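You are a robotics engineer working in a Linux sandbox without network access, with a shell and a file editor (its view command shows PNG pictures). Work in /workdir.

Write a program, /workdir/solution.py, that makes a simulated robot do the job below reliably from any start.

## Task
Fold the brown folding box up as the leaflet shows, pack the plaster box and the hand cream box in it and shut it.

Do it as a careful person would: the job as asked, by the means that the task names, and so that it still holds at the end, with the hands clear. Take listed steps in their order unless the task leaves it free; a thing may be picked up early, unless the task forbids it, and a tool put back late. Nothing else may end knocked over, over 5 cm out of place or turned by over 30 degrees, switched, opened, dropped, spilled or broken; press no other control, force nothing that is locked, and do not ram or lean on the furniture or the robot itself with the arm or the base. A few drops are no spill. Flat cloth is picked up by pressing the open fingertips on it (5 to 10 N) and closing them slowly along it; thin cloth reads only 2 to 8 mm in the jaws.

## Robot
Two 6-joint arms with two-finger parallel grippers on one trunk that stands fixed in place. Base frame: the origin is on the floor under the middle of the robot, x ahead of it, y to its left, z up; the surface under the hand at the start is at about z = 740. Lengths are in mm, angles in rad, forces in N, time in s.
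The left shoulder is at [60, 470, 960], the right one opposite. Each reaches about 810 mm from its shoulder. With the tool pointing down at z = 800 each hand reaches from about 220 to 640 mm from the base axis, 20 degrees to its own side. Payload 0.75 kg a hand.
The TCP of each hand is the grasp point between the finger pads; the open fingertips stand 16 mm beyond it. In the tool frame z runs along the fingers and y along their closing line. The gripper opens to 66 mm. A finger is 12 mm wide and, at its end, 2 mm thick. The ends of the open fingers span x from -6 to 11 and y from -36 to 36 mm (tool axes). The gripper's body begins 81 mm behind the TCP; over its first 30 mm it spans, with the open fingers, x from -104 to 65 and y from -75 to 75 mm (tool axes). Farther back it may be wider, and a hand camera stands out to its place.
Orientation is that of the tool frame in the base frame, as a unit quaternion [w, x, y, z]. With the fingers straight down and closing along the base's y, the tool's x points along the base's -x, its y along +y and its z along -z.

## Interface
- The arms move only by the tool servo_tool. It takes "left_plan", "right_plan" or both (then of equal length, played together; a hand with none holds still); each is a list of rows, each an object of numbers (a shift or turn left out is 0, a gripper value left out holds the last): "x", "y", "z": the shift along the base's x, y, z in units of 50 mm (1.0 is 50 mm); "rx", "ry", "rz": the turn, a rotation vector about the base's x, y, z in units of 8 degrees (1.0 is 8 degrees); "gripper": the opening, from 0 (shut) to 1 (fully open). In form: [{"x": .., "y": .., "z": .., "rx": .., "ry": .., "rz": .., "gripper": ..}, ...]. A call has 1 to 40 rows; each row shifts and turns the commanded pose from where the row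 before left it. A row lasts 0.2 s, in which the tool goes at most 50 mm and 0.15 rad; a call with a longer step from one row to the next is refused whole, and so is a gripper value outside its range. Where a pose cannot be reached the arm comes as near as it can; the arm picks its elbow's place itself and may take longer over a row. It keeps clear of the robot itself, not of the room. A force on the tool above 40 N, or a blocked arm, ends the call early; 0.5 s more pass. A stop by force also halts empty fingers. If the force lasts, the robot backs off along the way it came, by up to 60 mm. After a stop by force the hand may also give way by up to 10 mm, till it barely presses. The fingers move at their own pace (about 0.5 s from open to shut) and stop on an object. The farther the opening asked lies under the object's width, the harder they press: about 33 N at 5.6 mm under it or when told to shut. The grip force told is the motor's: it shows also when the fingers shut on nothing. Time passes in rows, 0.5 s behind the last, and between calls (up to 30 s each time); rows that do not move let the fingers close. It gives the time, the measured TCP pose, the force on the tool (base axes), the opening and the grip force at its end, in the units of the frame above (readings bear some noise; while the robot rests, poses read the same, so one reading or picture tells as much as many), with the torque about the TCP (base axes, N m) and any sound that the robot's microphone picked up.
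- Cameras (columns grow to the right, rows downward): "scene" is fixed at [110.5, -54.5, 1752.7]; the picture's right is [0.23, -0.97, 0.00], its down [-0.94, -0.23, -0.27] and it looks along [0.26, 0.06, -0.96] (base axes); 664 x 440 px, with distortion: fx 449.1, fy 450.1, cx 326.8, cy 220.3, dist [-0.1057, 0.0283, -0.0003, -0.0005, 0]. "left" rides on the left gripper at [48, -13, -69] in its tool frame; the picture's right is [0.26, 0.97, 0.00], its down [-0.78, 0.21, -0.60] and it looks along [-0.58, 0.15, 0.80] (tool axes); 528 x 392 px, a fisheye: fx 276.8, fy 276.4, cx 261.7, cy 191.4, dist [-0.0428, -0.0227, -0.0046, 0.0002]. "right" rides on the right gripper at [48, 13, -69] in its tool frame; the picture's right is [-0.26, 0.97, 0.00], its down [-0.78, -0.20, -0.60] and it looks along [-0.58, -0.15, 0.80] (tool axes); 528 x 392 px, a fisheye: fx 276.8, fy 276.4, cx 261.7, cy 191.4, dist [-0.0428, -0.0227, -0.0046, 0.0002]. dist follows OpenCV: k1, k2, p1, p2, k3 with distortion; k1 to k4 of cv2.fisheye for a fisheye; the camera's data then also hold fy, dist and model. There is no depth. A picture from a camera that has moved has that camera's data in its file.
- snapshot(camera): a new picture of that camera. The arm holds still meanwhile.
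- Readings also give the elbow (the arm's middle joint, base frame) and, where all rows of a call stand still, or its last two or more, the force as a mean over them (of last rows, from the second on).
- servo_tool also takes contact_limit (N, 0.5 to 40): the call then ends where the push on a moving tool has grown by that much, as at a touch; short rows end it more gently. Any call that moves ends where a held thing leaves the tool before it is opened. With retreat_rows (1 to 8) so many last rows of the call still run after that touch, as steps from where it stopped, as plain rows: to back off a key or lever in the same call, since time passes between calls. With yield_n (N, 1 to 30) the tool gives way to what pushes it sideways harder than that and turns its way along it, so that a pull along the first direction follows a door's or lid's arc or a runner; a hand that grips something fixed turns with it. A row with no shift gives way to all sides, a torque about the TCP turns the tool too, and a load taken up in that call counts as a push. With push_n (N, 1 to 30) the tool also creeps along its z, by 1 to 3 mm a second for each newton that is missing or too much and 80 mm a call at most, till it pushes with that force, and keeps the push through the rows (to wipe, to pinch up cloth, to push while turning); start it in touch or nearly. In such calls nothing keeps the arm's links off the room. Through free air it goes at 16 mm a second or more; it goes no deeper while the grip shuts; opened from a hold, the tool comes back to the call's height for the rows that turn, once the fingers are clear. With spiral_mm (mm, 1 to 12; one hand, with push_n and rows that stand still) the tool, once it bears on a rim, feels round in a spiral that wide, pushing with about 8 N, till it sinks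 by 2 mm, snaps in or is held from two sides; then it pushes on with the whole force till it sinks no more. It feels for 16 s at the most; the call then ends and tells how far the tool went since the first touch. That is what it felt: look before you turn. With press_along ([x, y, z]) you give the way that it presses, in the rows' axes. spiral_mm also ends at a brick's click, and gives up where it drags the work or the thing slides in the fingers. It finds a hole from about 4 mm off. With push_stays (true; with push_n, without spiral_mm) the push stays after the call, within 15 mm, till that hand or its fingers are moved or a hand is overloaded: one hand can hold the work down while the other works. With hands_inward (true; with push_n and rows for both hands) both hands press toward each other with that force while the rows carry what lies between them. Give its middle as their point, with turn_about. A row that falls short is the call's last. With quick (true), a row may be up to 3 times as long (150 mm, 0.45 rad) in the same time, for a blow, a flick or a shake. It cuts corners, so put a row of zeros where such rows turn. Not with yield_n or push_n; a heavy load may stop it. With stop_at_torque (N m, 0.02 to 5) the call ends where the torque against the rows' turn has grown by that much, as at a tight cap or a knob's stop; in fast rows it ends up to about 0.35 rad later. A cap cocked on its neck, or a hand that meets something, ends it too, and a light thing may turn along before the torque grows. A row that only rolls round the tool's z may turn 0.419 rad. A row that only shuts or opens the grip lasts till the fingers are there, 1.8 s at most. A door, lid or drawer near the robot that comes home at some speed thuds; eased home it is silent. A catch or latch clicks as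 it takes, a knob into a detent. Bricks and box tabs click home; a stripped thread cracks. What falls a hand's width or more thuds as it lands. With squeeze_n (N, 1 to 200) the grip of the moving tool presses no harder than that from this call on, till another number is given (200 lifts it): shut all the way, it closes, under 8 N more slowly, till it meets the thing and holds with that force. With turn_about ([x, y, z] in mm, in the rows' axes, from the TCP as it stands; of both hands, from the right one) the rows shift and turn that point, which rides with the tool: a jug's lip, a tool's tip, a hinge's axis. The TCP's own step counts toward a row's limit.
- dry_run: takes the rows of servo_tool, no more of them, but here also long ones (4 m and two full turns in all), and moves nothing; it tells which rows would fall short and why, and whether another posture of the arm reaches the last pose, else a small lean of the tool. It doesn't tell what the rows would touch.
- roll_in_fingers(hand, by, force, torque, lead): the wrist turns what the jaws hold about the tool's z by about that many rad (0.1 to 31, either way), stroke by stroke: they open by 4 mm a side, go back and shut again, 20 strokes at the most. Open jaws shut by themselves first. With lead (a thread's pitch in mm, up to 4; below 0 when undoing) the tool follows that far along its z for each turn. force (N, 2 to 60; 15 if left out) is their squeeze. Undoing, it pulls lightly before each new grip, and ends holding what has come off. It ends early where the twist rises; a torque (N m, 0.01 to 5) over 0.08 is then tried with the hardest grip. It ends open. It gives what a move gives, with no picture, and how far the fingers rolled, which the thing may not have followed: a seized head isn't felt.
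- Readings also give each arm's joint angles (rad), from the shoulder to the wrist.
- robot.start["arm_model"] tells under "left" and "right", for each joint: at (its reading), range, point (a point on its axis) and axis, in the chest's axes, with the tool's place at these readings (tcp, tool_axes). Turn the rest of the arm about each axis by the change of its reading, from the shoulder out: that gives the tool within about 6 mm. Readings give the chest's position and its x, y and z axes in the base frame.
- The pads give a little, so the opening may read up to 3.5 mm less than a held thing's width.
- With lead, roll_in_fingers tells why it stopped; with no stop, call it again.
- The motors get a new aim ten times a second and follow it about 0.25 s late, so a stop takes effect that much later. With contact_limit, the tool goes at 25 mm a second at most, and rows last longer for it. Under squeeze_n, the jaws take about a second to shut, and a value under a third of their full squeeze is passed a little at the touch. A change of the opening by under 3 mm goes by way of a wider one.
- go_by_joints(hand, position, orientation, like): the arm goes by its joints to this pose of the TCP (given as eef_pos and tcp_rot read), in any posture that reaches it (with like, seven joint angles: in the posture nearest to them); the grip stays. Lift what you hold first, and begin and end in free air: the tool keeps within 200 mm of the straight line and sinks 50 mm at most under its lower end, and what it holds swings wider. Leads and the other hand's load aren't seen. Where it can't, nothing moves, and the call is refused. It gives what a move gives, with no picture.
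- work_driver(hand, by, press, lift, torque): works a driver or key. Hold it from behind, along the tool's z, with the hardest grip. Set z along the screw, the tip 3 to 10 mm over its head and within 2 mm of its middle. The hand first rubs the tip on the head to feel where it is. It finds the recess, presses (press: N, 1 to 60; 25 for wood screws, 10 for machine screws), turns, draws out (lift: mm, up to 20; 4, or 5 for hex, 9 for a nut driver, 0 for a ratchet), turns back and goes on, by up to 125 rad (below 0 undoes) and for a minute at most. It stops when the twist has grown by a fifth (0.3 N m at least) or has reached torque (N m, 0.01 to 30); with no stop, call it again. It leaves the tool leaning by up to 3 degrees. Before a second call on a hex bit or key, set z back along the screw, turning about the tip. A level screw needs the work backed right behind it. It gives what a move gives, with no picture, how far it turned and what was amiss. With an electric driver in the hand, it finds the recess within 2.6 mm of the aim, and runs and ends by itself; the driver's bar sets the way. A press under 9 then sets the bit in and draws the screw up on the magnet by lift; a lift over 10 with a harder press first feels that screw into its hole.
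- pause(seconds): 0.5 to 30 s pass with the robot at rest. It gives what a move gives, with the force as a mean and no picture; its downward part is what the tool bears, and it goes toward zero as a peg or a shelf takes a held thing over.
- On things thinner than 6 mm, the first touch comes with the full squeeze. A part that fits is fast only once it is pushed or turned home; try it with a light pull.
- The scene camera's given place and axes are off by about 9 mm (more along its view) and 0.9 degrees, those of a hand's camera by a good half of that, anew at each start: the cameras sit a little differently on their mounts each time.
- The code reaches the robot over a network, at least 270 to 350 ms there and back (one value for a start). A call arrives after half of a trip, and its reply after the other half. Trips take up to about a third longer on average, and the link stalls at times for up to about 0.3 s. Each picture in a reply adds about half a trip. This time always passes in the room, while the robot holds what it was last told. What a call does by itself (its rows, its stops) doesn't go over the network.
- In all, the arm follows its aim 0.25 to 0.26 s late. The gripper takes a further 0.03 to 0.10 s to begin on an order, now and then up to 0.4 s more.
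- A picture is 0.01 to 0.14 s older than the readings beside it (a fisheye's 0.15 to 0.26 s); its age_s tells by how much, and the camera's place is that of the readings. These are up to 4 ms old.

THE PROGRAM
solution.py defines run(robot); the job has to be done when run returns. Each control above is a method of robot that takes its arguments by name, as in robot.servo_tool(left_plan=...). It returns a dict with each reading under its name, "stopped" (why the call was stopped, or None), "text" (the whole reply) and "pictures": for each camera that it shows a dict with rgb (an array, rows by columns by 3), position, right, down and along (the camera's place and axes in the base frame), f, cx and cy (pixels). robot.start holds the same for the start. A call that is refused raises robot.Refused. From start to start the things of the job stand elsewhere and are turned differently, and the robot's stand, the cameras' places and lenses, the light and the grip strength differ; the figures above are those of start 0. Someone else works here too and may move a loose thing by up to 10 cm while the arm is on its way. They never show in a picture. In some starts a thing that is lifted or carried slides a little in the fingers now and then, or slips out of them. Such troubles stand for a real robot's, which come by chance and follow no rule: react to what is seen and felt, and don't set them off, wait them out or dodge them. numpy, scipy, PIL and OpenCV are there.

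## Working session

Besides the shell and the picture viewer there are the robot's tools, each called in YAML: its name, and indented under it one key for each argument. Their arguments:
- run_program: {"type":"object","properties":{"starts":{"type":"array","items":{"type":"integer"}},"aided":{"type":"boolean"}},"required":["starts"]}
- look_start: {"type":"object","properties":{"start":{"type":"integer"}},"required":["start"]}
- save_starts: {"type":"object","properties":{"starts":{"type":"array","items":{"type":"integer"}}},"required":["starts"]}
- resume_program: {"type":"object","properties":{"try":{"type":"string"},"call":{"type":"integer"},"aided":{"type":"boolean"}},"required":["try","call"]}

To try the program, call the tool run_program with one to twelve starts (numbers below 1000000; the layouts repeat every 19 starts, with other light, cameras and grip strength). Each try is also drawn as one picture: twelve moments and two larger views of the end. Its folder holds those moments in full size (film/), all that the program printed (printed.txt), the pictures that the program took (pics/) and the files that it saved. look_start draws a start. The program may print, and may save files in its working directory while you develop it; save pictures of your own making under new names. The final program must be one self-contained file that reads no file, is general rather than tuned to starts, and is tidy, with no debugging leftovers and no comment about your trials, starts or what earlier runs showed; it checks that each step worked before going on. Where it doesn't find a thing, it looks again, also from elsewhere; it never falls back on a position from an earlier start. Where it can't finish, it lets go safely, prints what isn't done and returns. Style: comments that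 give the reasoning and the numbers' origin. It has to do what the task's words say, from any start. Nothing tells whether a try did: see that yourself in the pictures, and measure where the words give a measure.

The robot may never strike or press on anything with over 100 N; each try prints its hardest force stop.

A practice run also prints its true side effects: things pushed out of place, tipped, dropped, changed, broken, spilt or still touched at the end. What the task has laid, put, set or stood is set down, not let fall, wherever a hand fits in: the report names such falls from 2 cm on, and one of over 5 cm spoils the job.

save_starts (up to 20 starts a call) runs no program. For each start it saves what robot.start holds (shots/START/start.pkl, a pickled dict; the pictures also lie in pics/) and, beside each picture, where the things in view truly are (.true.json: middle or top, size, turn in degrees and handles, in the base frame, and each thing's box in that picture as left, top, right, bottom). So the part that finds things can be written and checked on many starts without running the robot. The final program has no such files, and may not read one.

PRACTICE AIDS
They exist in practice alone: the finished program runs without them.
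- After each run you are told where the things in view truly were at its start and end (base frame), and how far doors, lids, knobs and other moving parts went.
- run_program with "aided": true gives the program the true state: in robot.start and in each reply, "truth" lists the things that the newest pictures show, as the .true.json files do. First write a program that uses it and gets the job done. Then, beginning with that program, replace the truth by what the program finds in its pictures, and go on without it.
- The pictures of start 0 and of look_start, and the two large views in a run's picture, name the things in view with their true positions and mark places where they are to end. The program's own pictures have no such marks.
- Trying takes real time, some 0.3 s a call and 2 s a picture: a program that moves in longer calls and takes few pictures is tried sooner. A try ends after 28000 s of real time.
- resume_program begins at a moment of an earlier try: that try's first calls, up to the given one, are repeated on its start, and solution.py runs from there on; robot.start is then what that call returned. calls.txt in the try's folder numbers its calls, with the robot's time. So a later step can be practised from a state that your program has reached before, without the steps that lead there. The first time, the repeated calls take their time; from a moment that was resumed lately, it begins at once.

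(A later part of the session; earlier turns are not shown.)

```bash
cd /workdir && cat src/b_arm.py src/e_eyes.py src/g_pack.py
```

```text
from a_geometry import *
# ---------------------------------------------------------------- arms

# Link lengths and joint ranges as robot.start["arm_model"] gives them.
UPPER_ARM = np.array([59.55, 0, 300])
FOREARM = 300.0
HAND = 199.7
JOINT_LOW = np.array([-3.05, -1.81, 0.04, -3.05, -1.83, -3.05])
JOINT_HIGH = np.array([3.05, 1.22, 3.10, 3.05, 2.19, 3.05])
TIP = np.array([0, 0, 16.0])
JAW = 66.0
# How far the joints give under load, in N mm per rad.
STIFFNESS = np.array([180, 240, 240, 30, 150, 10]) * 1000.0
# Sag and friction of the joints, fitted to their readings after moves through free air.
SAG = np.radians([0, 0.68, 0.41, 1.9, 0.66, 0])
PLAY = np.radians([0.17, 0.5, 0.21, 0.07, 0.22, 0.22])
PLAY_BY_WEIGHT = np.radians([0, 0.33, 0.3, 0.6, 0, 0])

# A point of a path: place between the fingertips, tool axes, opening, force to exert.
Point = namedtuple("Point", "place axes opening force", defaults=(None,) * 4)


class Arm:
    """One arm, commanded by where its fingertips truly are.

    The readings are off by an offset in each joint, which calibration finds. Friction makes a
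    joint trail its command by a band of play, so the command is made to lead by that band.
    """

    def __init__(self, name, reading):
        self.name = name
        self.side = 1 if name == "left" else -1
        self.shoulder = np.array([60, 470 * self.side, 960.0])
        self.offsets = np.zeros(6)
        self.reading = reading
        self.opening = min(self.width(), JAW)
        self.friction = 1.0
        # Covariance of the command's place and turn and of the friction, see learn().
        self.doubt = np.diag([0] * 6 + [0.15 ** 2])
        self.restart()

    def restart(self):
        """At the start and after a stop, the command is the one that holds the arm where it is."""
        q = self.read_joints()
        self.command = self.forward(q + 0.85 * self.give(q, SLACK))[:2]
        self.goal = Point(*self.pose(), self.opening, np.zeros(3))
        self.lead = np.zeros(6)
        self.halted = True
        self.doubt = np.diag([2.5 ** 2] * 3 + [0.006 ** 2] * 3 + [self.doubt[6, 6]])

    def forward(self, q):
        """The TCP, the tool's axes, and a point on and the direction of each joint's axis."""
        spin = -self.side
        waist = turn([0, 0, spin * q[0]])
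        upper = waist @ turn([0, q[1], 0])
        fore = upper @ turn([0, q[2], 0])
        rolled = fore @ turn([0, 0, spin * q[3]])
        axes = rolled @ turn([0, q[4], 0]) @ turn([0, 0, spin * q[5]])
        elbow = self.shoulder + upper @ UPPER_ARM
        wrist = elbow + fore[:, 2] * FOREARM
        pivots = np.array([self.shoulder, self.shoulder, elbow, wrist, wrist, wrist])
        lines = np.array([spin * waist[:, 2], waist[:, 1], waist[:, 1],
                          spin * fore[:, 2], rolled[:, 1], spin * axes[:, 2]])
        return wrist + axes[:, 2] * HAND, axes, pivots, lines

    def inverse(self, tcp, axes):
        """Joint angles, elbow up, for a pose of the TCP."""
        wrist = tcp - axes[:, 2] * HAND - self.shoulder
        d, a, b = np.linalg.norm(wrist), np.linalg.norm(UPPER_ARM), FOREARM
        d = min(d, a + b - 0.01)
        azimuth = np.arctan2(wrist[1], wrist[0])
        polar = np.arctan2(np.hypot(wrist[0], wrist[1]), wrist[2])
        upper = (polar - np.arccos((a * a + d * d - b * b) / (2 * a * d))
                 - np.arctan2(UPPER_ARM[0], UPPER_ARM[2]))
        fore = polar + np.arccos((b * b + d * d - a * a) / (2 * b * d))
        m = (turn([0, 0, azimuth]) @ turn([0, fore, 0])).T @ axes
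        spin = -self.side
        return np.array([spin * azimuth, upper, fore - upper, spin * np.arctan2(m[1, 2], m[0, 2]),
                         np.arccos(m[2, 2]), spin * np.arctan2(m[2, 1], -m[2, 0])])

    def read_pose(self):
        w, x, y, z = self.reading[self.name + "_tcp_rot"]
        return (np.array(self.reading[self.name + "_eef_pos"], float),
                Rotation.from_quat([x, y, z, w]).as_matrix())

    def read_joints(self):
        return self.inverse(*self.read_pose())

    def width(self):
        return self.reading[self.name + "_width"]

    def force(self):
        return np.array(self.reading[self.name + "_contact_force"], float)

    def pose(self):
        tcp, axes = self.forward(self.read_joints() + self.offsets)[:2]
        return tcp + axes @ TIP, axes

    def joints_for(self, point):
        """What the joints have to read for the fingertips to be at this point."""
        return self.inverse(point.place - point.axes @ TIP, point.axes) - self.offsets

    def reaches(self, point):
        q = self.joints_for(point)
        aim, margin = q + self.give(q, point.force), self.play(q) + 0.01
        # Under 0.4 rad the elbow is so nearly straight that the arm cannot be steered.
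        return (min(q[2], aim[2]) > 0.4 and np.all(aim > JOINT_LOW + margin)
                and np.all(aim < JOINT_HIGH - margin))

    def eased(self, point):
        """The point itself or, at the edge of the reach, the same with the hand turned a little."""
        for angle, axis in itertools.product(np.linspace(0, 0.2, 6), np.r_[np.eye(3), -np.eye(3)]):
            near = point._replace(axes=point.axes @ turn(angle * axis))
            if self.reaches(near):
                return near
        raise OutOfReach(f"the {self.name} hand cannot reach {point.place.round()}")

    def path(self, *points, step=30):
        """One point for each row along straight lines. What a point leaves out stays as it is."""
        last, out = self.goal, []
        for point in points:
            point = self.eased(Point(*(old if new is None else new for old, new in zip(last, point))))
            q0, q1 = self.joints_for(last), self.joints_for(point)
            swing = turn_vector(point.axes @ last.axes.T)
            # The shortest turn may lead the wrist past its stop, so long ones go by the joints.
            by_joints = abs(q1[5] - q0[5]) > 1.2
            angle = np.abs(q1 - q0)[[0, 3, 4, 5]].sum() if by_joints else np.linalg.norm(swing)
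            count = int(np.ceil(max(np.linalg.norm(point.place - last.place) / step, angle / 0.11,
                                    np.linalg.norm(point.force - last.force) / 4, 1)))
            for t in np.arange(1, count + 1) / count:
                axes = (self.forward(q0 + (q1 - q0) * t + self.offsets)[1] if by_joints
                        else turn(swing * t) @ last.axes)
                between = Point(*(old + (new - old) * t for old, new in zip(last, point)))
                out.append(between._replace(axes=axes))
            last = point
        return out

    def weight(self, q):
        """The lever of the arm's weight about each joint, in forearm lengths."""
        _, axes, pivots, lines = self.forward(q)
        levers = pivots[3] - pivots + 78 * axes[:, 2]
        levers[:2] += 0.64 * (pivots[2] - pivots[:2])
        return -np.cross(lines, levers)[:, 2] / FOREARM

    def give(self, q, force):
        """How far the joints bend under the arm's weight while the fingertips exert a force."""
        tcp, axes, pivots, lines = self.forward(q)
        return (np.cross(lines, tcp + axes @ TIP - pivots) @ force / STIFFNESS
                - SAG * self.weight(q))

    def downward(self):
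        """The force to ask for to press straight down: the arm also draws in as it presses."""
        return 0.2 * unit((self.goal.place - self.shoulder) * (1, 1, 0)) - UP

    def play(self, q):
        """Half the friction band, which grows with the weight that a joint bears."""
        return (PLAY + PLAY_BY_WEIGHT * np.abs(self.weight(q))) * [1, self.friction, 1, 1, 1, 1]

    def rows(self, path):
        """The rows of servo_tool for a path."""
        before, bent_before = self.read_joints(), self.give(self.joints_for(self.goal), self.goal.force)
        self.expected, self.slid = self.read_joints(), np.zeros(6)
        rows = []
        for point in path:
            q = self.joints_for(point)
            bent, play = self.give(q, point.force), self.play(q)
            # The lead crosses the band within the first millimetre or two of a new direction.
            self.lead = np.clip(self.lead + 12 * (q - before) + 3 * (bent - bent_before),
                                -play, play)
            before, bent_before = q, bent
            aim = q + self.lead
            slide = np.clip(self.expected, aim - play, aim + play) - self.expected
            self.slid = np.where(slide * self.slid < 0, 0, self.slid) + slide
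            self.expected += slide
            tcp, axes = self.forward(aim + bent)[:2]
            shift, swing = tcp - self.command[0], turn_vector(axes @ self.command[1].T)
            shift *= 49.5 / max(49.5, np.linalg.norm(shift))
            swing *= 0.148 / max(0.148, np.linalg.norm(swing))
            self.command = (self.command[0] + shift, turn(swing) @ self.command[1])
            row = dict(zip(("x", "y", "z", "rx", "ry", "rz"),
                           np.r_[shift / 50, np.degrees(swing) / 8].tolist()))
            if self.halted or abs(point.opening - self.opening) > 1e-6:
                self.opening, self.halted = point.opening, False
                row["gripper"] = float(np.clip(point.opening / JAW, 0, 1))
            rows.append(row)
        self.goal = path[-1]
        return rows

    def learn(self):
        """After a move through free air, correct what is believed of command and friction.

        The commanded pose is never told, so a Kalman filter infers it from the joints' misses.
        """
        q = self.read_joints()
        tcp, axes, pivots, lines = self.forward(q)
        moved = np.abs(self.slid) > np.radians(0.5)
        jacobian = np.c_[np.cross(lines, tcp - pivots), lines @ axes].T
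        effect = np.c_[np.linalg.pinv(jacobian),
                       -np.eye(6)[1] * np.sign(self.slid) * self.play(q)][moved]
        self.doubt += np.diag([0.2 ** 2] * 3 + [0.0003 ** 2] * 3 + [0.01 ** 2])
        if np.linalg.norm(tcp - self.forward(self.expected)[0]) > 8:
            self.doubt += np.diag([5 ** 2] * 3 + [0.01 ** 2] * 3 + [0])
        noise = np.radians(0.15) ** 2 * np.eye(moved.sum())
        gain = self.doubt @ effect.T @ np.linalg.inv(effect @ self.doubt @ effect.T + noise)
        change = gain @ (q - self.expected)[moved]
        self.doubt -= gain @ effect @ self.doubt
        self.command = (self.command[0] + change[:3], self.command[1] @ turn(change[3:6]))
        self.friction += change[6]


class Body:
    """Both arms and the calls that move them."""

    def __init__(self, robot):
        self.robot = robot
        reading = robot.pause(seconds=0.5)
        self.left, self.right = Arm("left", reading), Arm("right", reading)
        self.arms = (self.left, self.right)
        self.heard = ""
        self.carrying = False

    def call(self, name, **arguments):
        try:
            reply = getattr(self.robot, name)(**arguments)
        except self.robot.Refused as refusal:
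            for arm in self.arms:
                arm.restart()
            raise Trouble(f"a call was refused: {refusal}")
        if "left_eef_pos" in reply:
            self.left.reading = self.right.reading = reply
        self.heard += reply["text"]
        return reply

    def wait(self, seconds):
        self.call("pause", seconds=seconds)

    def follow(self, paths, touching=False):
        """Play a path for one arm or for both. A stop by force or by reach is a Trouble."""
        length, first = max(len(path) for path in paths.values()), 0
        resting = {arm: [arm.goal] for arm in self.arms if arm not in paths}
        for _ in range(length // 40 + 8):
            plans = {arm.name + "_plan":
                     arm.rows((path + path[-1:] * (length - len(path)))[first:first + 40])
                     for arm, path in paths.items()}
            reply = self.call("servo_tool", **plans)
            stopped = reply["stopped"] or ""
            if stopped or "out of reach" in reply["text"]:
                for arm in self.arms:
                    arm.restart()
                # Card that folds away between the fingers is told as a lost hold, and it can
                # jolt the resting hand. Then both hands take up their work again.
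                row = re.search(r"row (\d+)", stopped)
                if self.carrying or not row or not (
                        "left the tool" in stopped
                        or any(f"{arm.name} hand" in stopped for arm in resting)):
                    raise Trouble(stopped or "a move fell short")
                paths = resting | paths
                first += int(row[1]) - 1
                continue
            if not touching:
                for arm in paths.keys() - resting:
                    arm.learn()
            first += 40
            if first >= length:
                return
        raise Trouble("a move is stopped again and again")

    def move(self, arm, *points, step=30):
        self.follow({arm: arm.path(*points, step=step)})

    def push(self, arm, *points, step=4):
        """A slow move in touch with something."""
        self.follow({arm: arm.path(*points, step=step)}, touching=True)
from d_vision import *
# ---------------------------------------------------------------- keeping track of the box

# Where the box is worked on, and how far it may lie from there: both arms reach all of it.
BENCH = {"x": 383.0, "y": 73.0, "yaw": 2.0}
LEEWAY = {"x": 13.0, "y": 14.0, "yaw": 5.0}
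# Poses for calibration: place (y toward the hand's own side), yaw and lean. Their wide turns
# tell the errors of the joints from those of the camera's mount.
OUTLOOKS = (((-40, 80, 200), 0, 10), ((0, 140, 150), -90, 15), ((0, 40, 70), -90, 5),
            ((0, 110, 130), 90, 50), ((-30, 120, 120), 0, 35), ((-70, 70, 60), 0, 0),
            ((90, 60, 60), 90, 20), ((-80, 40, 60), 90, 15))


class Observer(Body):
    """The robot with its cameras, and what it has seen of the box."""

    def __init__(self, robot):
        super().__init__(robot)
        self.box = Box()
        self.cameras = {name: Camera(robot.start["pictures"][name], arm) for name, arm in
                        (("scene", None), ("left", self.left), ("right", self.right))}

    def look(self, name):
        return View(self.cameras[name], self.call("snapshot", camera=name)["pictures"][name])

    def at(self, place, axes, opening=JAW, finger=None, force=SLACK):
        """A Point from the box's axes. The place is that of the middle between the fingertips,
        or of the fingertip that lies in the direction `finger`.
        """
        side = 0 if finger is None else np.sign(np.dot(finger, axes[:, 1]))
        axes = self.box.axes() @ axes
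        # The middle of a fingertip lies 3 mm along the tool's x.
        return Point(self.box.to_base(place) - axes @ [3, side * opening / 2, 0], axes, opening,
                     self.box.axes() @ force)

    @staticmethod
    def facing(arm, lean):
        """Fingers side by side across the box, leaning in from the arm's own end of it."""
< truncated lines 312-334 >
...   points = *self.rise(arm, 80), self.at((0, 115 * arm.side, 130), self.facing(arm, 45))
            paths[arm] = arm.path(*points)
        self.follow(paths)

    def overlook(self, arm, y):
        """Pictures of the whole table: from a raised hand, and from above past that hand."""
        self.move(arm, *self.rise(arm, 200),
                  Point(np.array([270, y * arm.side, TABLE + 280]), tool(0, 15), JAW), Point(), step=45)
        return [self.look("scene"), self.look(arm.name)]

    def seek(self, thing, arm):
        """Search the table for a thing, from more places as long as it is not seen well."""
        finds = [self.look("scene").search(thing)]
        for y in (200, 20, 380):
            if max(score for score, _ in finds) < 0.72:
                finds += [view.search(thing) for view in self.overlook(arm, y)]
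        score, pose = max(finds, key=lambda find: find[0])
        if score < 0.5:
            raise Trouble(f"the {thing.name} is not to be seen")
        thing.state |= pose

    def calibrate(self, count):
        """Find the errors of joints and cameras from pictures of the flat blank."""
        self.park(*self.arms)
        self.seek(self.box, self.left)
        views = [self.look("scene")]
        for arm in self.arms:
            k = arm.side
            anchor = np.array([BENCH["x"], k * max(k * self.box.state["y"], -50), TABLE])
            for place, yaw, lean in OUTLOOKS[:count]:
                self.move(arm, Point(anchor + np.multiply(place, (1, k, 1)),
                                     tool(k * yaw, lean, -90 * k)), Point())
                views.append(self.look(arm.name))
            self.park(arm)
        # The deviations are those that the robot's description gives.
        unknowns = [(self.box.state, "x", 20), (self.box.state, "y", 20), (self.box.state, "yaw", 3)]
        for camera in self.cameras.values():
            scale = 0.6 if camera.arm else 1
            unknowns += [(camera.error, i, scale * (7 if i < 3 else 0.012)) for i in range(6)]
        unknowns += [(arm.offsets, i, 0.03) for arm in self.arms for i in range(6)]
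        confirmed, in_view, _ = fit(self.box, views, unknowns, 50)
        if confirmed.sum() < 40 * len(views) or np.any(confirmed < 0.7 * in_view - 5):
            raise Trouble("the pictures of the blank do not agree; it may have been moved")

    def survey(self, cameras=("left", "right", "scene"), expected=None):
        """Measure where the box lies, and the creases for which an angle is expected."""
        expected = expected or {}
        state = self.box.state
        views = [self.look(name) for name in cameras]
        unknowns = [(state, "yaw", 4)] + [(state, key, 10) for key in ("x", "y", *expected)]
        before = dict(state)
        for guide in [None] + views[::-1]:
            state |= before | expected
            if guide:
                state |= guide.search(self.box)[1]
            fit(self.box, views, unknowns, 20)
            for name, angle in 2 * list(expected.items()):
                # Where a panel does not show in the outline, the expected angle stands.
                state[name] = max(np.arange(state[name] % 7 - 70, 150, 7), key=lambda a: sum(
                    view.agreement(self.box.but({name: a})) for view in views) - 2 * abs(a - angle))
            confirmed, in_view, _ = fit(self.box, views, unknowns, 12)
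            if confirmed.sum() > max(25, 0.6 * in_view.sum()):
                return
        state |= before
        raise Trouble("the box does not look as it should")

    def require(self, name, low, high=180):
        if not low <= self.box.state[name] <= high:
            raise Trouble(f"the {name} is at {self.box.state[name]:.0f} degrees")
from f_fold import *
# ---------------------------------------------------------------- the goods

# The room that the blank and the right hand's fingers need in front of the box, in its axes.
ELBOW_ROOM = np.array([(160, -130, 0), (100, -200, 0), (30, -225, 0),
                       (-30, -225, 0), (-100, -200, 0), (-160, -130, 0)])
# Goods are carried just above the box's walls.
CARRY = 70
# From this far back along the fingers, the hand's camera sees all of a good.
HOVER = 110
# In the box, goods come down clear of the raised lid and are then slid this far toward it.
SLIDE = 8
# What stands on the table and is not known is taken to be this high.
UNKNOWN_HEIGHT = 100

# How the right hand takes a good: it leans along the good's x, and grips this far from its middle.
Grip = namedtuple("Grip", "lean shift")


def cells(points):
    """The rows and columns of PLAN that points lie in."""
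    index = np.rint((points - PLAN[0, 0])[..., :2] / CELL).astype(int)
    return tuple(np.moveaxis(np.clip(index, 0, np.array(PLAN.shape[:2]) - 1), -1, 0))


def hand_points(point):
    """Points on the fingers, the camera and the body of a hand."""
    half = point.opening / 2
    side = [(x, half + 2 + 0.37 * h, -h) for h in range(0, 71, 10)
            for x in (-2 - 0.44 * h, 3, 8 + 0.3 * h)]
    side += [(42, 26, -80), (62, 26, -80), (28, 75, -97), (-28, 75, -97), (-104, 21, -104)]
    return point.place + np.r_[side, np.multiply(side, (1, -1, 1))] @ point.axes.T


def on_good(good, grip, gap, lift=0, back=0):
    """The Point with a good between the fingers, or above that, or back along the fingers."""
    axes = good.axes() @ tool(0, grip.lean)
    return Point(good.to_base([grip.shift, 0, 8 + lift]) - axes @ [3, 0, back], axes,
                 min(good.size[1] + 2 * gap, JAW), SLACK)


def holding(good, grip, lift):
    """The same, with the fingers left as they are."""
    return on_good(good, grip, 0, lift)._replace(opening=None)


class Packer(Folder):
    """Finding, picking up and setting down the goods, all with the right hand."""

    def __init__(self, robot):
        super().__init__(robot)
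        self.goods = [Good(name, size) for name, size in GOODS.items()]
        self.bare = np.zeros(PLAN.shape[:2], np.uint8)

    def chart(self):
        """Find the goods, and map where nothing else stands on the grey table."""
        for good in self.goods:
            self.seek(good, self.right)
        for view in [self.look("scene"), *self.overlook(self.right, 200)]:
            known = cv2.dilate(sum(view.draw(thing) for thing in (self.box, *self.goods)),
                               np.ones((11, 11), np.uint8))
            grey = (abs(view.chroma) < 0.17 * view.light) & (view.light > 70)
            self.bare |= view.at(np.uint8(grey | (known > 0)), view.project(PLAN))
        self.bare = cv2.medianBlur(self.bare, 7)

    def heights(self, good):
        """How high everything but this good stands, for each point of PLAN."""
        heights = np.where(self.bare, 0.0, UNKNOWN_HEIGHT)
        for thing in (self.box, *self.goods):
            if thing is not good:
                middle, half = thing.rim()[:2]
                np.maximum.at(heights, cells(middle), middle[:, 2] + abs(half[:, 2]) - TABLE)
        return cv2.dilate(heights, np.ones((3, 3), np.uint8))

    def plan(self, good, spots):
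        """Choose a grip, and one of the spots, given as (cost, pose) with the cheapest first.

        The cost is about the millimetres by which the hand would graze something.
        """
        heights = self.heights(good) + TABLE

        def cost(placed, grip, lift=0):
            points = (on_good(placed, grip, 0, CARRY), on_good(placed, grip, 0, back=HOVER),
                      on_good(placed, Grip(grip.lean, grip.shift + SLIDE), 0))
            if not all(map(self.right.reaches, points)):
                return np.inf
            q = np.array([self.right.joints_for(point) for point in points])
            hand = hand_points(on_good(placed, grip, 6, lift))
            return (np.clip(heights[cells(hand)] - hand[:, 2], 0, 15).sum() / 10
                    + 100 * max(0.6 - q[:, 2].min(), abs(q[:, 5]).max() - 2.6, 0))

        picks = []
        for yaw, lean, shift in itertools.product((-90, 90), (10, 15, 20, 25, 30), (-0.2, -0.1, 0)):
            # A good is the same either way round, so the hand may lean toward either end.
            turned = good.but({"yaw": (good.state["yaw"] + 90) % 180 + yaw})
            grip = Grip(lean, shift * good.size[0])
            picks.append((cost(turned, grip) + lean / 10 - 10 * shift, turned, grip))
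        picks.sort(key=lambda pick: pick[0])
        best = (np.inf,)
        for spot_cost, spot in spots:
            for pick_cost, turned, grip in picks:
                total = spot_cost + pick_cost
                if total >= best[0]:
                    break
                total += cost(good.but(spot), grip) + abs(spot["yaw"] - turned.state["yaw"]) / 60
                if total < best[0]:
                    total += sum(cost(on_way, grip, CARRY) for on_way in turned.toward(spot, 5)[1:-1])
                if total < best[0]:
                    best = (total, turned.state["yaw"], grip, spot)
        if np.isinf(best[0]):
            raise OutOfReach(f"the {good.name} cannot be gripped where it lies")
        good.state["yaw"] = best[1]
        return best[2:]

    def draw_near(self, good):
        """Press on a good that lies too far off to be gripped, and drag it toward the shoulder."""
        arm, top = self.right, good.to_base([0, 0, good.size[2] + 3])
        away = unit((top - arm.shoulder) * (1, 1, 0))
        azimuth = np.degrees(np.arctan2(away[1], away[0]))
        self.move(arm, Point(top + 90 * UP, tool(azimuth, 40, azimuth), 20), Point(top + 12 * UP))
        self.push(arm, Point(top), Point(force=-6 * UP), Point(top - 50 * away))
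        self.move(arm, *self.rise(arm, 150))
        self.seek(good, arm)

    def pinpoint(self, good):
        """Measure a good from near by. Tells whether it lay where it was thought to."""
        view, before = self.look("right"), dict(good.state)
        confirmed, in_view, _ = fit(good, [view], [(good.state, key, 8) for key in BENCH], 30)
        if confirmed[0] < max(10, 0.6 * in_view[0]):
            score, pose = view.search(good)
            good.state |= pose
            if score < 0.7:
                self.seek(good, self.right)
            return False
        return all(abs(good.state[key] - before[key]) < 12 for key in before)

    def pick_up(self, good, spots):
        """Lift a good. Gives the grip, and the one of the spots that it was chosen for."""
        arm = self.right
        self.seek(good, arm)
        for _ in range(6):
            try:
                grip, spot = self.plan(good, spots)
            except OutOfReach:
                self.draw_near(good)
                continue
            self.move(arm, *self.rise(arm, 100), on_good(good, grip, 16, back=HOVER), Point())
            if self.pinpoint(good):
                self.move(arm, on_good(good, grip, 10, back=45), Point(), step=20)
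                if self.pinpoint(good):
                    break
        else:
            raise Trouble(f"the hand cannot get over the {good.name}")
        self.move(arm, on_good(good, grip, 10, back=35), on_good(good, grip, 10), step=8)
        if arm.pose()[0][2] > arm.goal.place[2] + 8:
            raise Trouble(f"a finger has met something beside the {good.name}")
        self.push(arm, Point(opening=15))
        if not good.size[2] - 4 < arm.width() < good.size[1] + 4:
            raise Trouble(f"the fingers have missed the {good.name}")
        self.carrying = True
        self.push(arm, holding(good, grip, CARRY), step=12)
        return grip, spot

    def bring(self, good, grip, spot):
        self.move(self.right, *[holding(held, grip, CARRY) for held in good.toward(spot, 9)], step=20)
        good.state |= spot

    def set_down(self, good, grip, slide=0):
        """Lower the good, slide it this far along its length and see where it has come to lie."""
        arm = self.right
        self.move(arm, holding(good, grip, 6), step=10)
        good.state |= zip("xyz", good.to_base([slide, 0, 0]))
        self.push(arm, holding(good, grip, 4), holding(good, grip, -2))
        self.carrying = False
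        self.push(arm, Point(opening=min(arm.width() + 12, JAW)))
        self.move(arm, holding(good, grip, 45), step=10)
        self.move(arm, on_good(good, grip, 16, back=HOVER), Point())
        self.pinpoint(good)

    def clear_bench(self):
        """Set aside the goods that lie where the box is to be folded."""
        bench = self.box.but(BENCH)
        needed = np.r_[self.box.rim()[0], bench.rim()[0], bench.to_base(ELBOW_ROOM)]
        free = np.ones_like(self.bare)
        cv2.fillConvexPoly(free, cv2.convexHull(np.int32(np.c_[cells(needed)[::-1]])), 0)
        # On a crowded table a corner may have to stay in that room, so the second round asks less.
        for share, good in itertools.product((1, 0.9), self.goods):
            if free[cells(good.rim()[0])].mean() >= share:
                continue
            # The leaflets stand at the back of the table, and they look as grey as it does.
            room = free & (self.heights(good) == 0) & (PLAN[..., 0] < 640)
            room = (cv2.distanceTransform(room, cv2.DIST_L2, 5)
                    - cv2.distanceTransform(1 - room, cv2.DIST_L2, 5)) * CELL
            places = PLAN[58:160:3, 70:215:3].reshape(-1, 3)
            far = np.linalg.norm(places - good.to_base([0, 0, 0]), axis=1) / 50
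            spots = []
            for yaw in range(-60, 151, 15):
                outline = good.but({"x": 0, "y": 0, "yaw": yaw}).rim()[0]
                margins = np.minimum(room[cells(places[:, None] + outline)].min(axis=1), 25)
                spots += [(cost, {"x": x, "y": y, "yaw": yaw})
                          for cost, (x, y, _) in zip(far - margins, places)]
            grip, spot = self.pick_up(good, sorted(spots, key=lambda spot: spot[0])[:1500])
            self.bring(good, grip, spot)
            self.set_down(good, grip)

    def is_packed(self, good):
        """Whether a good lies in the box and leaves room for the wings and the flap."""
        x, y, _ = self.box.from_base(good.rim()[0]).T
        return abs(x).max() < LID_X - 2 * CARD and -58 < y.min() and y.max() < HALF_Y

    def pack(self, good, x):
        """Lay a good lengthwise in the box, this far to the side, and well back from the front."""
        def spot():
            return dict(zip("xyz", self.box.to_base([x, 1, CARD])), yaw=self.box.state["yaw"] + 90)

        self.stand_by(*self.arms)
        self.survey()
        grip, aim = self.pick_up(good, [(0, spot())])
        self.bring(good, grip, aim)
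        # Someone may have moved the box meanwhile.
        self.survey(("left", "scene"))
        if any(abs(value - aim[key]) > 8 for key, value in spot().items()):
            self.bring(good, grip, spot())
        self.set_down(good, grip, SLIDE)
        self.survey()
        if not self.is_packed(good):
            raise Trouble(f"the {good.name} does not lie well in the box")
```

```bash
cd /workdir && cat src/a_geometry.py src/c_box.py src/d_vision.py; cat dev/creep.py dev/res dev/build; tail -40 tmp/sol_423.py
```

```text
"""Fold the brown box as the leaflet shows, pack the two goods in it and shut it.

Lengths are in mm and forces in N. Joint angles are in rad, all other angles in degrees.
"""
import contextlib
import copy
import itertools
import re
from collections import namedtuple

import cv2
import numpy as np
from scipy.spatial.transform import Rotation

TABLE = 740.0
UP = np.array([0, 0, 1.0])
SLACK = np.zeros(3)


class Trouble(Exception):
    """A step did not go as planned."""


class OutOfReach(Trouble):
    """A pose lies beyond what an arm can do."""


# ---------------------------------------------------------------- geometry

def sind(a):
    return np.sin(np.radians(a))


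def cosd(a):
    return np.cos(np.radians(a))


def unit(v):
    return np.asarray(v, float) / (np.linalg.norm(v, axis=-1, keepdims=True) + 1e-9)


def turn(vector):
    return cv2.Rodrigues(np.asarray(vector, float))[0]


def turn_vector(matrix):
    return Rotation.from_matrix(matrix).as_rotvec()


def rot_x(a):
    return turn([np.radians(a), 0, 0])


def rot_y(a):
    return turn([0, np.radians(a), 0])


def rot_z(a):
    return turn([0, 0, np.radians(a)])


def tool(yaw, lean=0, toward=0):
    """Fingers down, then leaned so that they point toward the azimuth given.

    At yaw 0 they close along y and the camera is on the -x side.
    """
    return rot_z(toward) @ rot_y(-lean) @ rot_z(yaw - toward) @ np.diag([-1.0, 1, -1])
from b_arm import *
# ---------------------------------------------------------------- the things

# The blank as the hand cameras measure it. Its own axes: origin in the middle of the floor,
# X across, Y toward the lid, Z up from the table.
CARD = 3.0
HALF_X, HALF_Y = 86.5, 76.5
WALL = 53.0
EAR_Y = 73.2
LID, LID_X, WING = 143.5, 82.3, 44.7

Panel = namedtuple("Panel", "parent hinge axis outline")


def cut_blank():
    """The panels, parents first. Each outline begins and ends on the panel's hinge."""
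    def across(parent, way, half):
        outline = half + [(-x, y) for x, y in reversed(half)]
        return Panel(parent, (0, half[0][1]), (way, 0), np.array(outline))

    panels = {
        "floor": across(None, 1, [(86.5, -76.5), (86.5, 76.5)]),
        "front wall": across("floor", -1, [(87.5, -76.5), (87.5, -129.5)]),
        "wall top": across("front wall", -1, [(85, -129.5), (85, -136.5)]),
        "inner wall": across("wall top", -1, [(84.5, -136.5), (81.5, -186.5), (65, -186.5),
                                              (63, -189.5), (32, -189.5), (30, -186.5)]),
        "back wall": across("floor", 1, [(85, 76.5), (85, 129.5)]),
        "lid": across("back wall", 1, [(82.3, 129.5), (82.3, 273)]),
        "flap": across("lid", 1, [(77, 273), (65, 318)]),
    }
    for name, k in (("near", -1), ("far", 1)):
        side = [(86.5, -73.2), (139.5, -73.2), (139.5, 73.2), (86.5, 73.2)]
        ear = [(90, 73.2), (90, 132.5), (126.5, 132.5), (138, 113), (138, 73.2)]
        wing = [(82.3, 136), (94, 141), (106, 152), (118, 169), (127, 188), (127, 249), (82.3, 265)]
        panels[name + " side"] = Panel("floor", (k * 86.5, 0), (0, -k), np.array(side) * (k, 1))
        for end, e in ((" front ear", -1), (" back ear", 1)):
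            panels[name + end] = Panel(name + " side", (0, e * 73.2), (e, 0),
                                       np.array(ear) * (k, e))
        panels[name + " wing"] = Panel("lid", (k * 82.3, 0), (0, -k), np.array(wing) * (k, 1))
    return panels


PANELS = cut_blank()
HINGES = list(PANELS)[1:]
SIDE_NAME = {-1: "near", 1: "far"}
END_NAME = {-1: "front", 1: "back"}


class Thing:
    """Something made of flat slabs that stands on the table, with axes of its own.

    Points along the rims of its slabs serve to draw it into a picture and to match it there.
    """

    def __init__(self, name, slabs):
        self.name = name
        self.state = {"x": 0.0, "y": 0.0, "z": TABLE, "yaw": 0.0}
        self.rims = []
        for outline, thickness in slabs:
            rim = []
            handed = np.sign(cv2.contourArea(np.float32(outline), True))
            for a, b in zip(outline, np.roll(outline, -1, axis=0)):
                count = int(np.linalg.norm(b - a) / 7) + 1
                dx, dy = unit(b - a)
                rim += [[np.r_[a + (b - a) * i / count, 0], [0, 0, thickness / 2], [dx, dy, 0],
                         [handed * dy, -handed * dx, 0]] for i in range(count)]
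            self.rims.append(np.array(rim))
        self.ends = np.cumsum([len(rim) for rim in self.rims])[:-1]

    def axes(self):
        return rot_z(self.state["yaw"])

    def to_base(self, place):
        return np.asarray(place, float) @ self.axes().T + [self.state[key] for key in "xyz"]

    def from_base(self, place):
        return (place - self.to_base([0, 0, 0])) @ self.axes()

    def but(self, changes):
        """A copy with some of its state changed."""
        other = copy.copy(self)
        other.state = self.state | changes
        return other

    def toward(self, changes, count):
        """Copies on the straight way to a changed state."""
        return [self.but({key: self.state[key] + t * (value - self.state[key])
                          for key, value in changes.items()}) for t in np.linspace(0, 1, count)]

    def rim(self):
        """The rim points' places, half thicknesses, directions and outward normals."""
        parts = []
        for rim, (axes, shift) in zip(self.rims, self.frames().values()):
            parts.append(rim @ axes.T)
            parts[-1][:, 0] += shift
        return np.concatenate(parts).transpose(1, 0, 2)


class Box(Thing):
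    """The folding box: where it lies and how far each crease is folded."""

    def __init__(self):
        super().__init__("folding box", [(panel.outline, CARD) for panel in PANELS.values()])
        self.state |= dict.fromkeys(HINGES, 0.0)

    def frames(self):
        """For each panel the turn and shift that take its flat middle plane to the base frame."""
        frames = {"floor": (self.axes(), self.to_base([0, 0, CARD / 2]))}
        for name in HINGES:
            panel = PANELS[name]
            fold = turn(np.array([*panel.axis, 0]) * np.radians(self.state[name]))
            hinge = np.array([*panel.hinge, 0])
            axes, shift = frames[panel.parent]
            frames[name] = (axes @ fold, shift + axes @ (hinge - fold @ hinge))
        return frames


class Good(Thing):
    """A block to pack. Its x runs along its length."""

    def __init__(self, name, size):
        self.size = np.array(size, float)
        corners = np.array([(1, 1), (-1, 1), (-1, -1), (1, -1)]) / 2
        super().__init__(name, [(corners * (a, b), c)
                                for a, b, c in (np.roll(size, -i) for i in range(3))])

    def frames(self):
        middle = self.to_base([0, 0, self.size[2] / 2])
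        return {i: (np.roll(self.axes(), -i, axis=1), middle) for i in range(3)}


GOODS = {"hand cream box": (118, 34, 26), "plaster box": (88, 52, 22)}
from c_box import *
# ---------------------------------------------------------------- pictures

# Hue, the half width of its range and saturation, where the table is taken for neutral grey.
COLOURS = {"folding box": (34, 16, 0.36), "hand cream box": (-8, 20, 0.22),
           "plaster box": (-151, 12, 0.46)}
GREY = 140.0
# The part of the table that is searched, as a grid of points.
CELL = 3.0
PLAN = np.stack(np.meshgrid(np.arange(130, 780, CELL), np.arange(-640, 700, CELL), [TABLE],
                            indexing="ij"), axis=-1)[:, :, 0]


class Camera:
    """What is learnt of a camera: how it is off on its mount, and its colour cast."""

    def __init__(self, picture, arm=None):
        self.arm = arm
        self.error = np.zeros(6)
        self.gains = np.ones(3, np.float32)
        view = View(self, picture)
        colours = view.at(view.rgb, view.project(PLAN[55:155, 100:360])).reshape(-1, 3)
        red, _, blue = colours.T
        table = colours[(blue > 80) & (red < 1.1 * blue) & (red > 0.7 * blue)]
        if len(table) > 300:
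            self.gains = GREY / np.median(table, axis=0)


class View:
    """A picture and the pose of the camera that took it."""

    def __init__(self, camera, picture):
        self.camera, self.lens = camera, picture
        self.rgb = cv2.GaussianBlur(picture["rgb"].astype(np.float32), (0, 0), 0.7) * camera.gains
        self.light = self.rgb.mean(axis=2)
        self.chroma = self.rgb @ np.exp(2j * np.pi / 3 * np.arange(3)).astype(np.complex64)
        self.place = np.array(picture["position"], float)
        self.axes = np.array([picture["right"], picture["down"], picture["along"]], float).T
        if camera.arm:
            tcp, axes = camera.arm.read_pose()
            self.joints = camera.arm.read_joints()
            self.place, self.axes = (self.place - tcp) @ axes, axes.T @ self.axes
        self.paints = {}

    def pose(self):
        arm, error = self.camera.arm, self.camera.error
        place, axes = self.place + error[:3], turn(error[3:]) @ self.axes
        if arm:
            tcp, hand = arm.forward(self.joints + arm.offsets)[:2]
            return tcp + hand @ place, hand @ axes
        return place, axes

    def project(self, points):
        """Pixels for points in the base frame, by OpenCV's lens models."""
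        place, axes = self.pose()
        x, y, z = np.moveaxis((points - place) @ axes, -1, 0)
        k, radius = self.lens["dist"], np.hypot(x, y) + 1e-9
        if self.lens["model"] == "fisheye":
            t, terms = np.minimum(np.arctan2(radius, z), 1.35), (k[3], k[2], k[1], k[0], 1)
        else:
            t, terms = np.tan(np.minimum(np.arctan2(radius, z), 1.0)), (k[4], k[1], k[0], 1)
        scale = t * np.polyval(terms, t * t) / radius
        return np.stack([self.lens["cx"] + self.lens["f"] * x * scale,
                         self.lens["cy"] + self.lens["fy"] * y * scale], axis=-1)

    @staticmethod
    def at(image, pixels):
        return cv2.remap(image, pixels.astype(np.float32), None, cv2.INTER_LINEAR)

    def tint(self, name):
        """How much of a thing's colour each pixel has, and which pixels show the thing."""
        hue, width, saturation = COLOURS[name]
        chroma = self.chroma * np.exp(-1j * np.radians(hue))
        tint = np.float32(np.where(abs(np.angle(chroma, deg=True)) < width, chroma.real, 0))
        own = np.uint8(tint > saturation / 2 * (self.light + 20))
        if name in GOODS:
            # Their white labels lie within a coloured rim.
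            for rim in cv2.findContours(own, cv2.RETR_EXTERNAL, cv2.CHAIN_APPROX_SIMPLE)[0]:
                cv2.fillConvexPoly(own, cv2.convexHull(rim), 1)
        return tint, own

    def paint(self, name):
        """A thing's tint, and what each pixel says of it.

        It says 1 for the thing, -1 for something else and 0 where the black robot may hide it.
        """
        if name not in self.paints:
            tint, own = self.tint(name)
            other = np.clip((self.light - 65) / 25, 0, 1)
            if name in GOODS:
                other[self.tint("folding box")[1] > 0] = 1
            else:
                other[sum(self.tint(good)[1] for good in GOODS) > 0] = 0
            self.paints[name] = tint, np.float32(np.where(own, 1, -other))
        return self.paints[name]

    def draw(self, thing):
        """The pixels that a thing should cover."""
        middle, half = thing.rim()[:2]
        mask = np.zeros(self.light.shape, np.uint8)
        for pixels in self.project(np.array([middle - half, middle, middle + half])):
            for outline in np.split(np.int32(pixels * 8), thing.ends):
                cv2.fillPoly(mask, [outline], 1, shift=3)
        return cv2.morphologyEx(mask, cv2.MORPH_CLOSE, np.ones((5, 5), np.uint8))

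    def agreement(self, thing):
        return float((self.draw(thing) * self.paint(thing.name)[1]).sum())

    def match(self, thing, reach):
        """Seek a thing's colour edge up to so many pixels from where its outline should be.

        Gives a function for the misses in pixels, and how many points were in plain view.
        """
        middle, half, along, outward = thing.rim()
        pixels, to_face, along, outward = self.project(
            np.array([middle, middle + half, middle + along, middle + outward]))
        normal = unit((along - pixels)[:, ::-1] * (1, -1))
        normal *= np.sign(((outward - pixels) * normal).sum(axis=1, keepdims=True))
        face = np.sign(((to_face - pixels) * normal).sum(axis=1, keepdims=True))
        pixels = self.project(middle + face * half)

        def across(image, steps):
            return self.at(image, pixels[:, None] + np.asarray(steps)[..., None] * normal[:, None])

        tint, says = self.paint(thing.name)
        free = ~across(self.draw(thing), [3, 6]).any(axis=1)
        in_view = free & (abs(across(says, [-4, 4])) > 0.7).all(axis=1)
        steps = np.arange(-reach - 4, reach + 5)
        runs = np.lib.stride_tricks.sliding_window_view(across(says, steps), 9, axis=1)
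        edge = ((runs[..., :3].min(axis=2) > 0.5) & (runs[..., 7:].max(axis=2) < -0.5)
                & (runs[..., 4] > 0.3) & (runs[..., 5] <= 0.3))
        step = steps[4:-4][np.argmin(np.where(edge, abs(steps[4:-4]), 999), axis=1)] + 0.5
        # The edge lies where the tint falls: the middle of that fall gives parts of a pixel.
        fall = np.maximum(-np.diff(across(tint, step[:, None] + np.arange(-2.5, 3))), 0) + 1e-6
        step += fall @ np.arange(-2, 3) / fall.sum(axis=1)
        found = free & edge.any(axis=1)
        target, normal, face = (pixels + step[:, None] * normal)[found], normal[found], face[found]

        def misses(rim):
            return ((self.project(rim[0, found] + face * rim[1, found]) - target) * normal).sum(1)

        return misses, (in_view | found).sum()

    def search(self, thing):
        """Try a thing at all places and turns. Gives the best one's score, up to 1, and pose."""
        pixels = self.project(PLAN)
        seen = self.at(self.paint(thing.name)[1], pixels)
        # The outline is drawn where there is most of the colour, for the right perspective.
        span = int(np.ptp(thing.rim()[0], axis=0).max() / CELL)
        peak = np.unravel_index(cv2.blur(np.maximum(seen, 0), (span, span)).argmax(), seen.shape)
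        for _ in range(2):
            peak = np.clip(peak, span // 2 + 8, np.array(seen.shape) - span // 2 - 8)
            best = (-1,)
            for yaw in range(-180, 180, 4):
                guess = thing.but({"yaw": yaw})
                shift = PLAN[tuple(peak)] - guess.rim()[0].mean(axis=0)
                x, y, _ = guess.to_base([0, 0, 0]) + shift
                inside = self.at(self.draw(guess.but({"x": x, "y": y})), pixels)
                around = cv2.dilate(inside, np.ones((9, 9), np.uint8)) - inside
                left, top, width, height = cv2.boundingRect(around)
                if not width:
                    continue
                pattern = np.float32(inside / inside.sum() - around / around.sum()) / 2
                _, score, _, (column, row) = cv2.minMaxLoc(cv2.matchTemplate(
                    seen, pattern[top:top + height, left:left + width], cv2.TM_CCORR))
                if score > best[0]:
                    cells = np.array([row - top, column - left])
                    best = (score, {"x": x + cells[0] * CELL, "y": y + cells[1] * CELL,
                                    "yaw": yaw}, peak + cells)
            if best[0] < 0:
                return 0, {}
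            peak = best[2]
        return best[:2]


def fit(thing, views, unknowns, reach):
    """Adjust numbers until a thing's outline lies on its edges in all views.

    Each unknown is (container, key, standard deviation before the fit). Gives for each view how
    many points of the outline are confirmed and how many are in view, and the deviations after.
    """
    spread = np.array([deviation for _, _, deviation in unknowns])
    first = np.array([container[key] for container, key, _ in unknowns], float)

    def misses(change):
        for (container, key, _), value in zip(unknowns, first + change * spread):
            container[key] = value
        rim = thing.rim()
        return [measure(rim) for measure, _ in matches]

    change = np.zeros(len(unknowns))
    for pixels in np.geomspace(reach, 4, 4 + reach // 6).astype(int):
        matches = [view.match(thing, pixels) for view in views]
        miss = np.concatenate(misses(change))
        slopes = np.array([np.concatenate(misses(change + nudge)) - miss
                           for nudge in np.eye(len(change)) / 1000]).T * 1000
        step = np.zeros(len(change))
        for _ in range(6):
            # Far misses count little. Neighbouring points err together, hence the 4.
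            weights = 1 / (4 * ((pixels / 4) ** 2 + (miss + slopes @ step) ** 2))
            knowledge = slopes.T * weights @ slopes + np.eye(len(change))
            step = -np.linalg.solve(knowledge, slopes.T * weights @ miss + change)
        change += step
        left = misses(change)
    confirmed = np.array([(abs(miss) < 3).sum() for miss in left])
    in_view = np.array([count for _, count in matches])
    return confirmed, in_view, np.sqrt(np.diag(np.linalg.inv(knowledge))) * spread
from sheet import *
for d in sorted(glob.glob(f'/workdir/runs/{sys.argv[1]}_*')):
    L=pickle.load(open(d+'/log.pkl','rb')); o=[]
    for l in L:
        if 'survey' in l and l['tag'].startswith(('raise_back','twist','fold_wing','fold_flap')):
            j=thaw(l['survey']['job'])
            for a in j.arms: a.reading=l['read']
            b=j.box.but(l['after']); p,ax=j.right.pose()
            tips=[b.from_base(p+ax@[3,s*33,0]) for s in (-1,1)]
            o.append(f"{tips[0][1]:.0f}/{tips[1][1]:.0f},{(tips[0][2]+tips[1][2])/2:.0f} [{l['true']['y']:.0f} {l['true']['yaw']:.0f}]")
    print(d[-3:],' '.join(o))
#!/bin/bash
# res run n first last
(cat /workdir/tmp/sol_res.py; echo "RUN,N,FIRST,LASTSTEP='$1',$2,$3,$4; MAXT[0]=${5:-1}") > /workdir/solution.py
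#!/usr/bin/env python3
import glob,sys
parts=[]
for f in sorted(glob.glob('/workdir/src/[a-h]_*.py')):
    t=open(f).read()
    if t.startswith('from '): t=t.split('\n',1)[1]
    parts.append(t.strip('\n'))
open(sys.argv[1] if len(sys.argv)>1 else '/workdir/solution.py','w').write('\n\n\n'.join(parts)+'\n')
import sys; sys.path.insert(0,'/workdir/dev')
from tracer import *
def run(robot):
    spy=Spy(robot)
    def main():
        j=spy.load('099_start423',94); spy.n=331
        r=spy.pause(seconds=0.5)
        for a in j.arms: a.reading=r; a.opening=min(a.width(),66); a.restart()
        j.box.state|={n:90 for n in HINGES}|{'wall top':80,'inner wall':99,'back wall':45,'lid':25,'flap':-39,'x':388,'y':80,'yaw':3}
        j.survey(expected={"back wall": 38, "lid": 24, "flap": 56})
        j.go(12,12)
    spy.guard(main)
```

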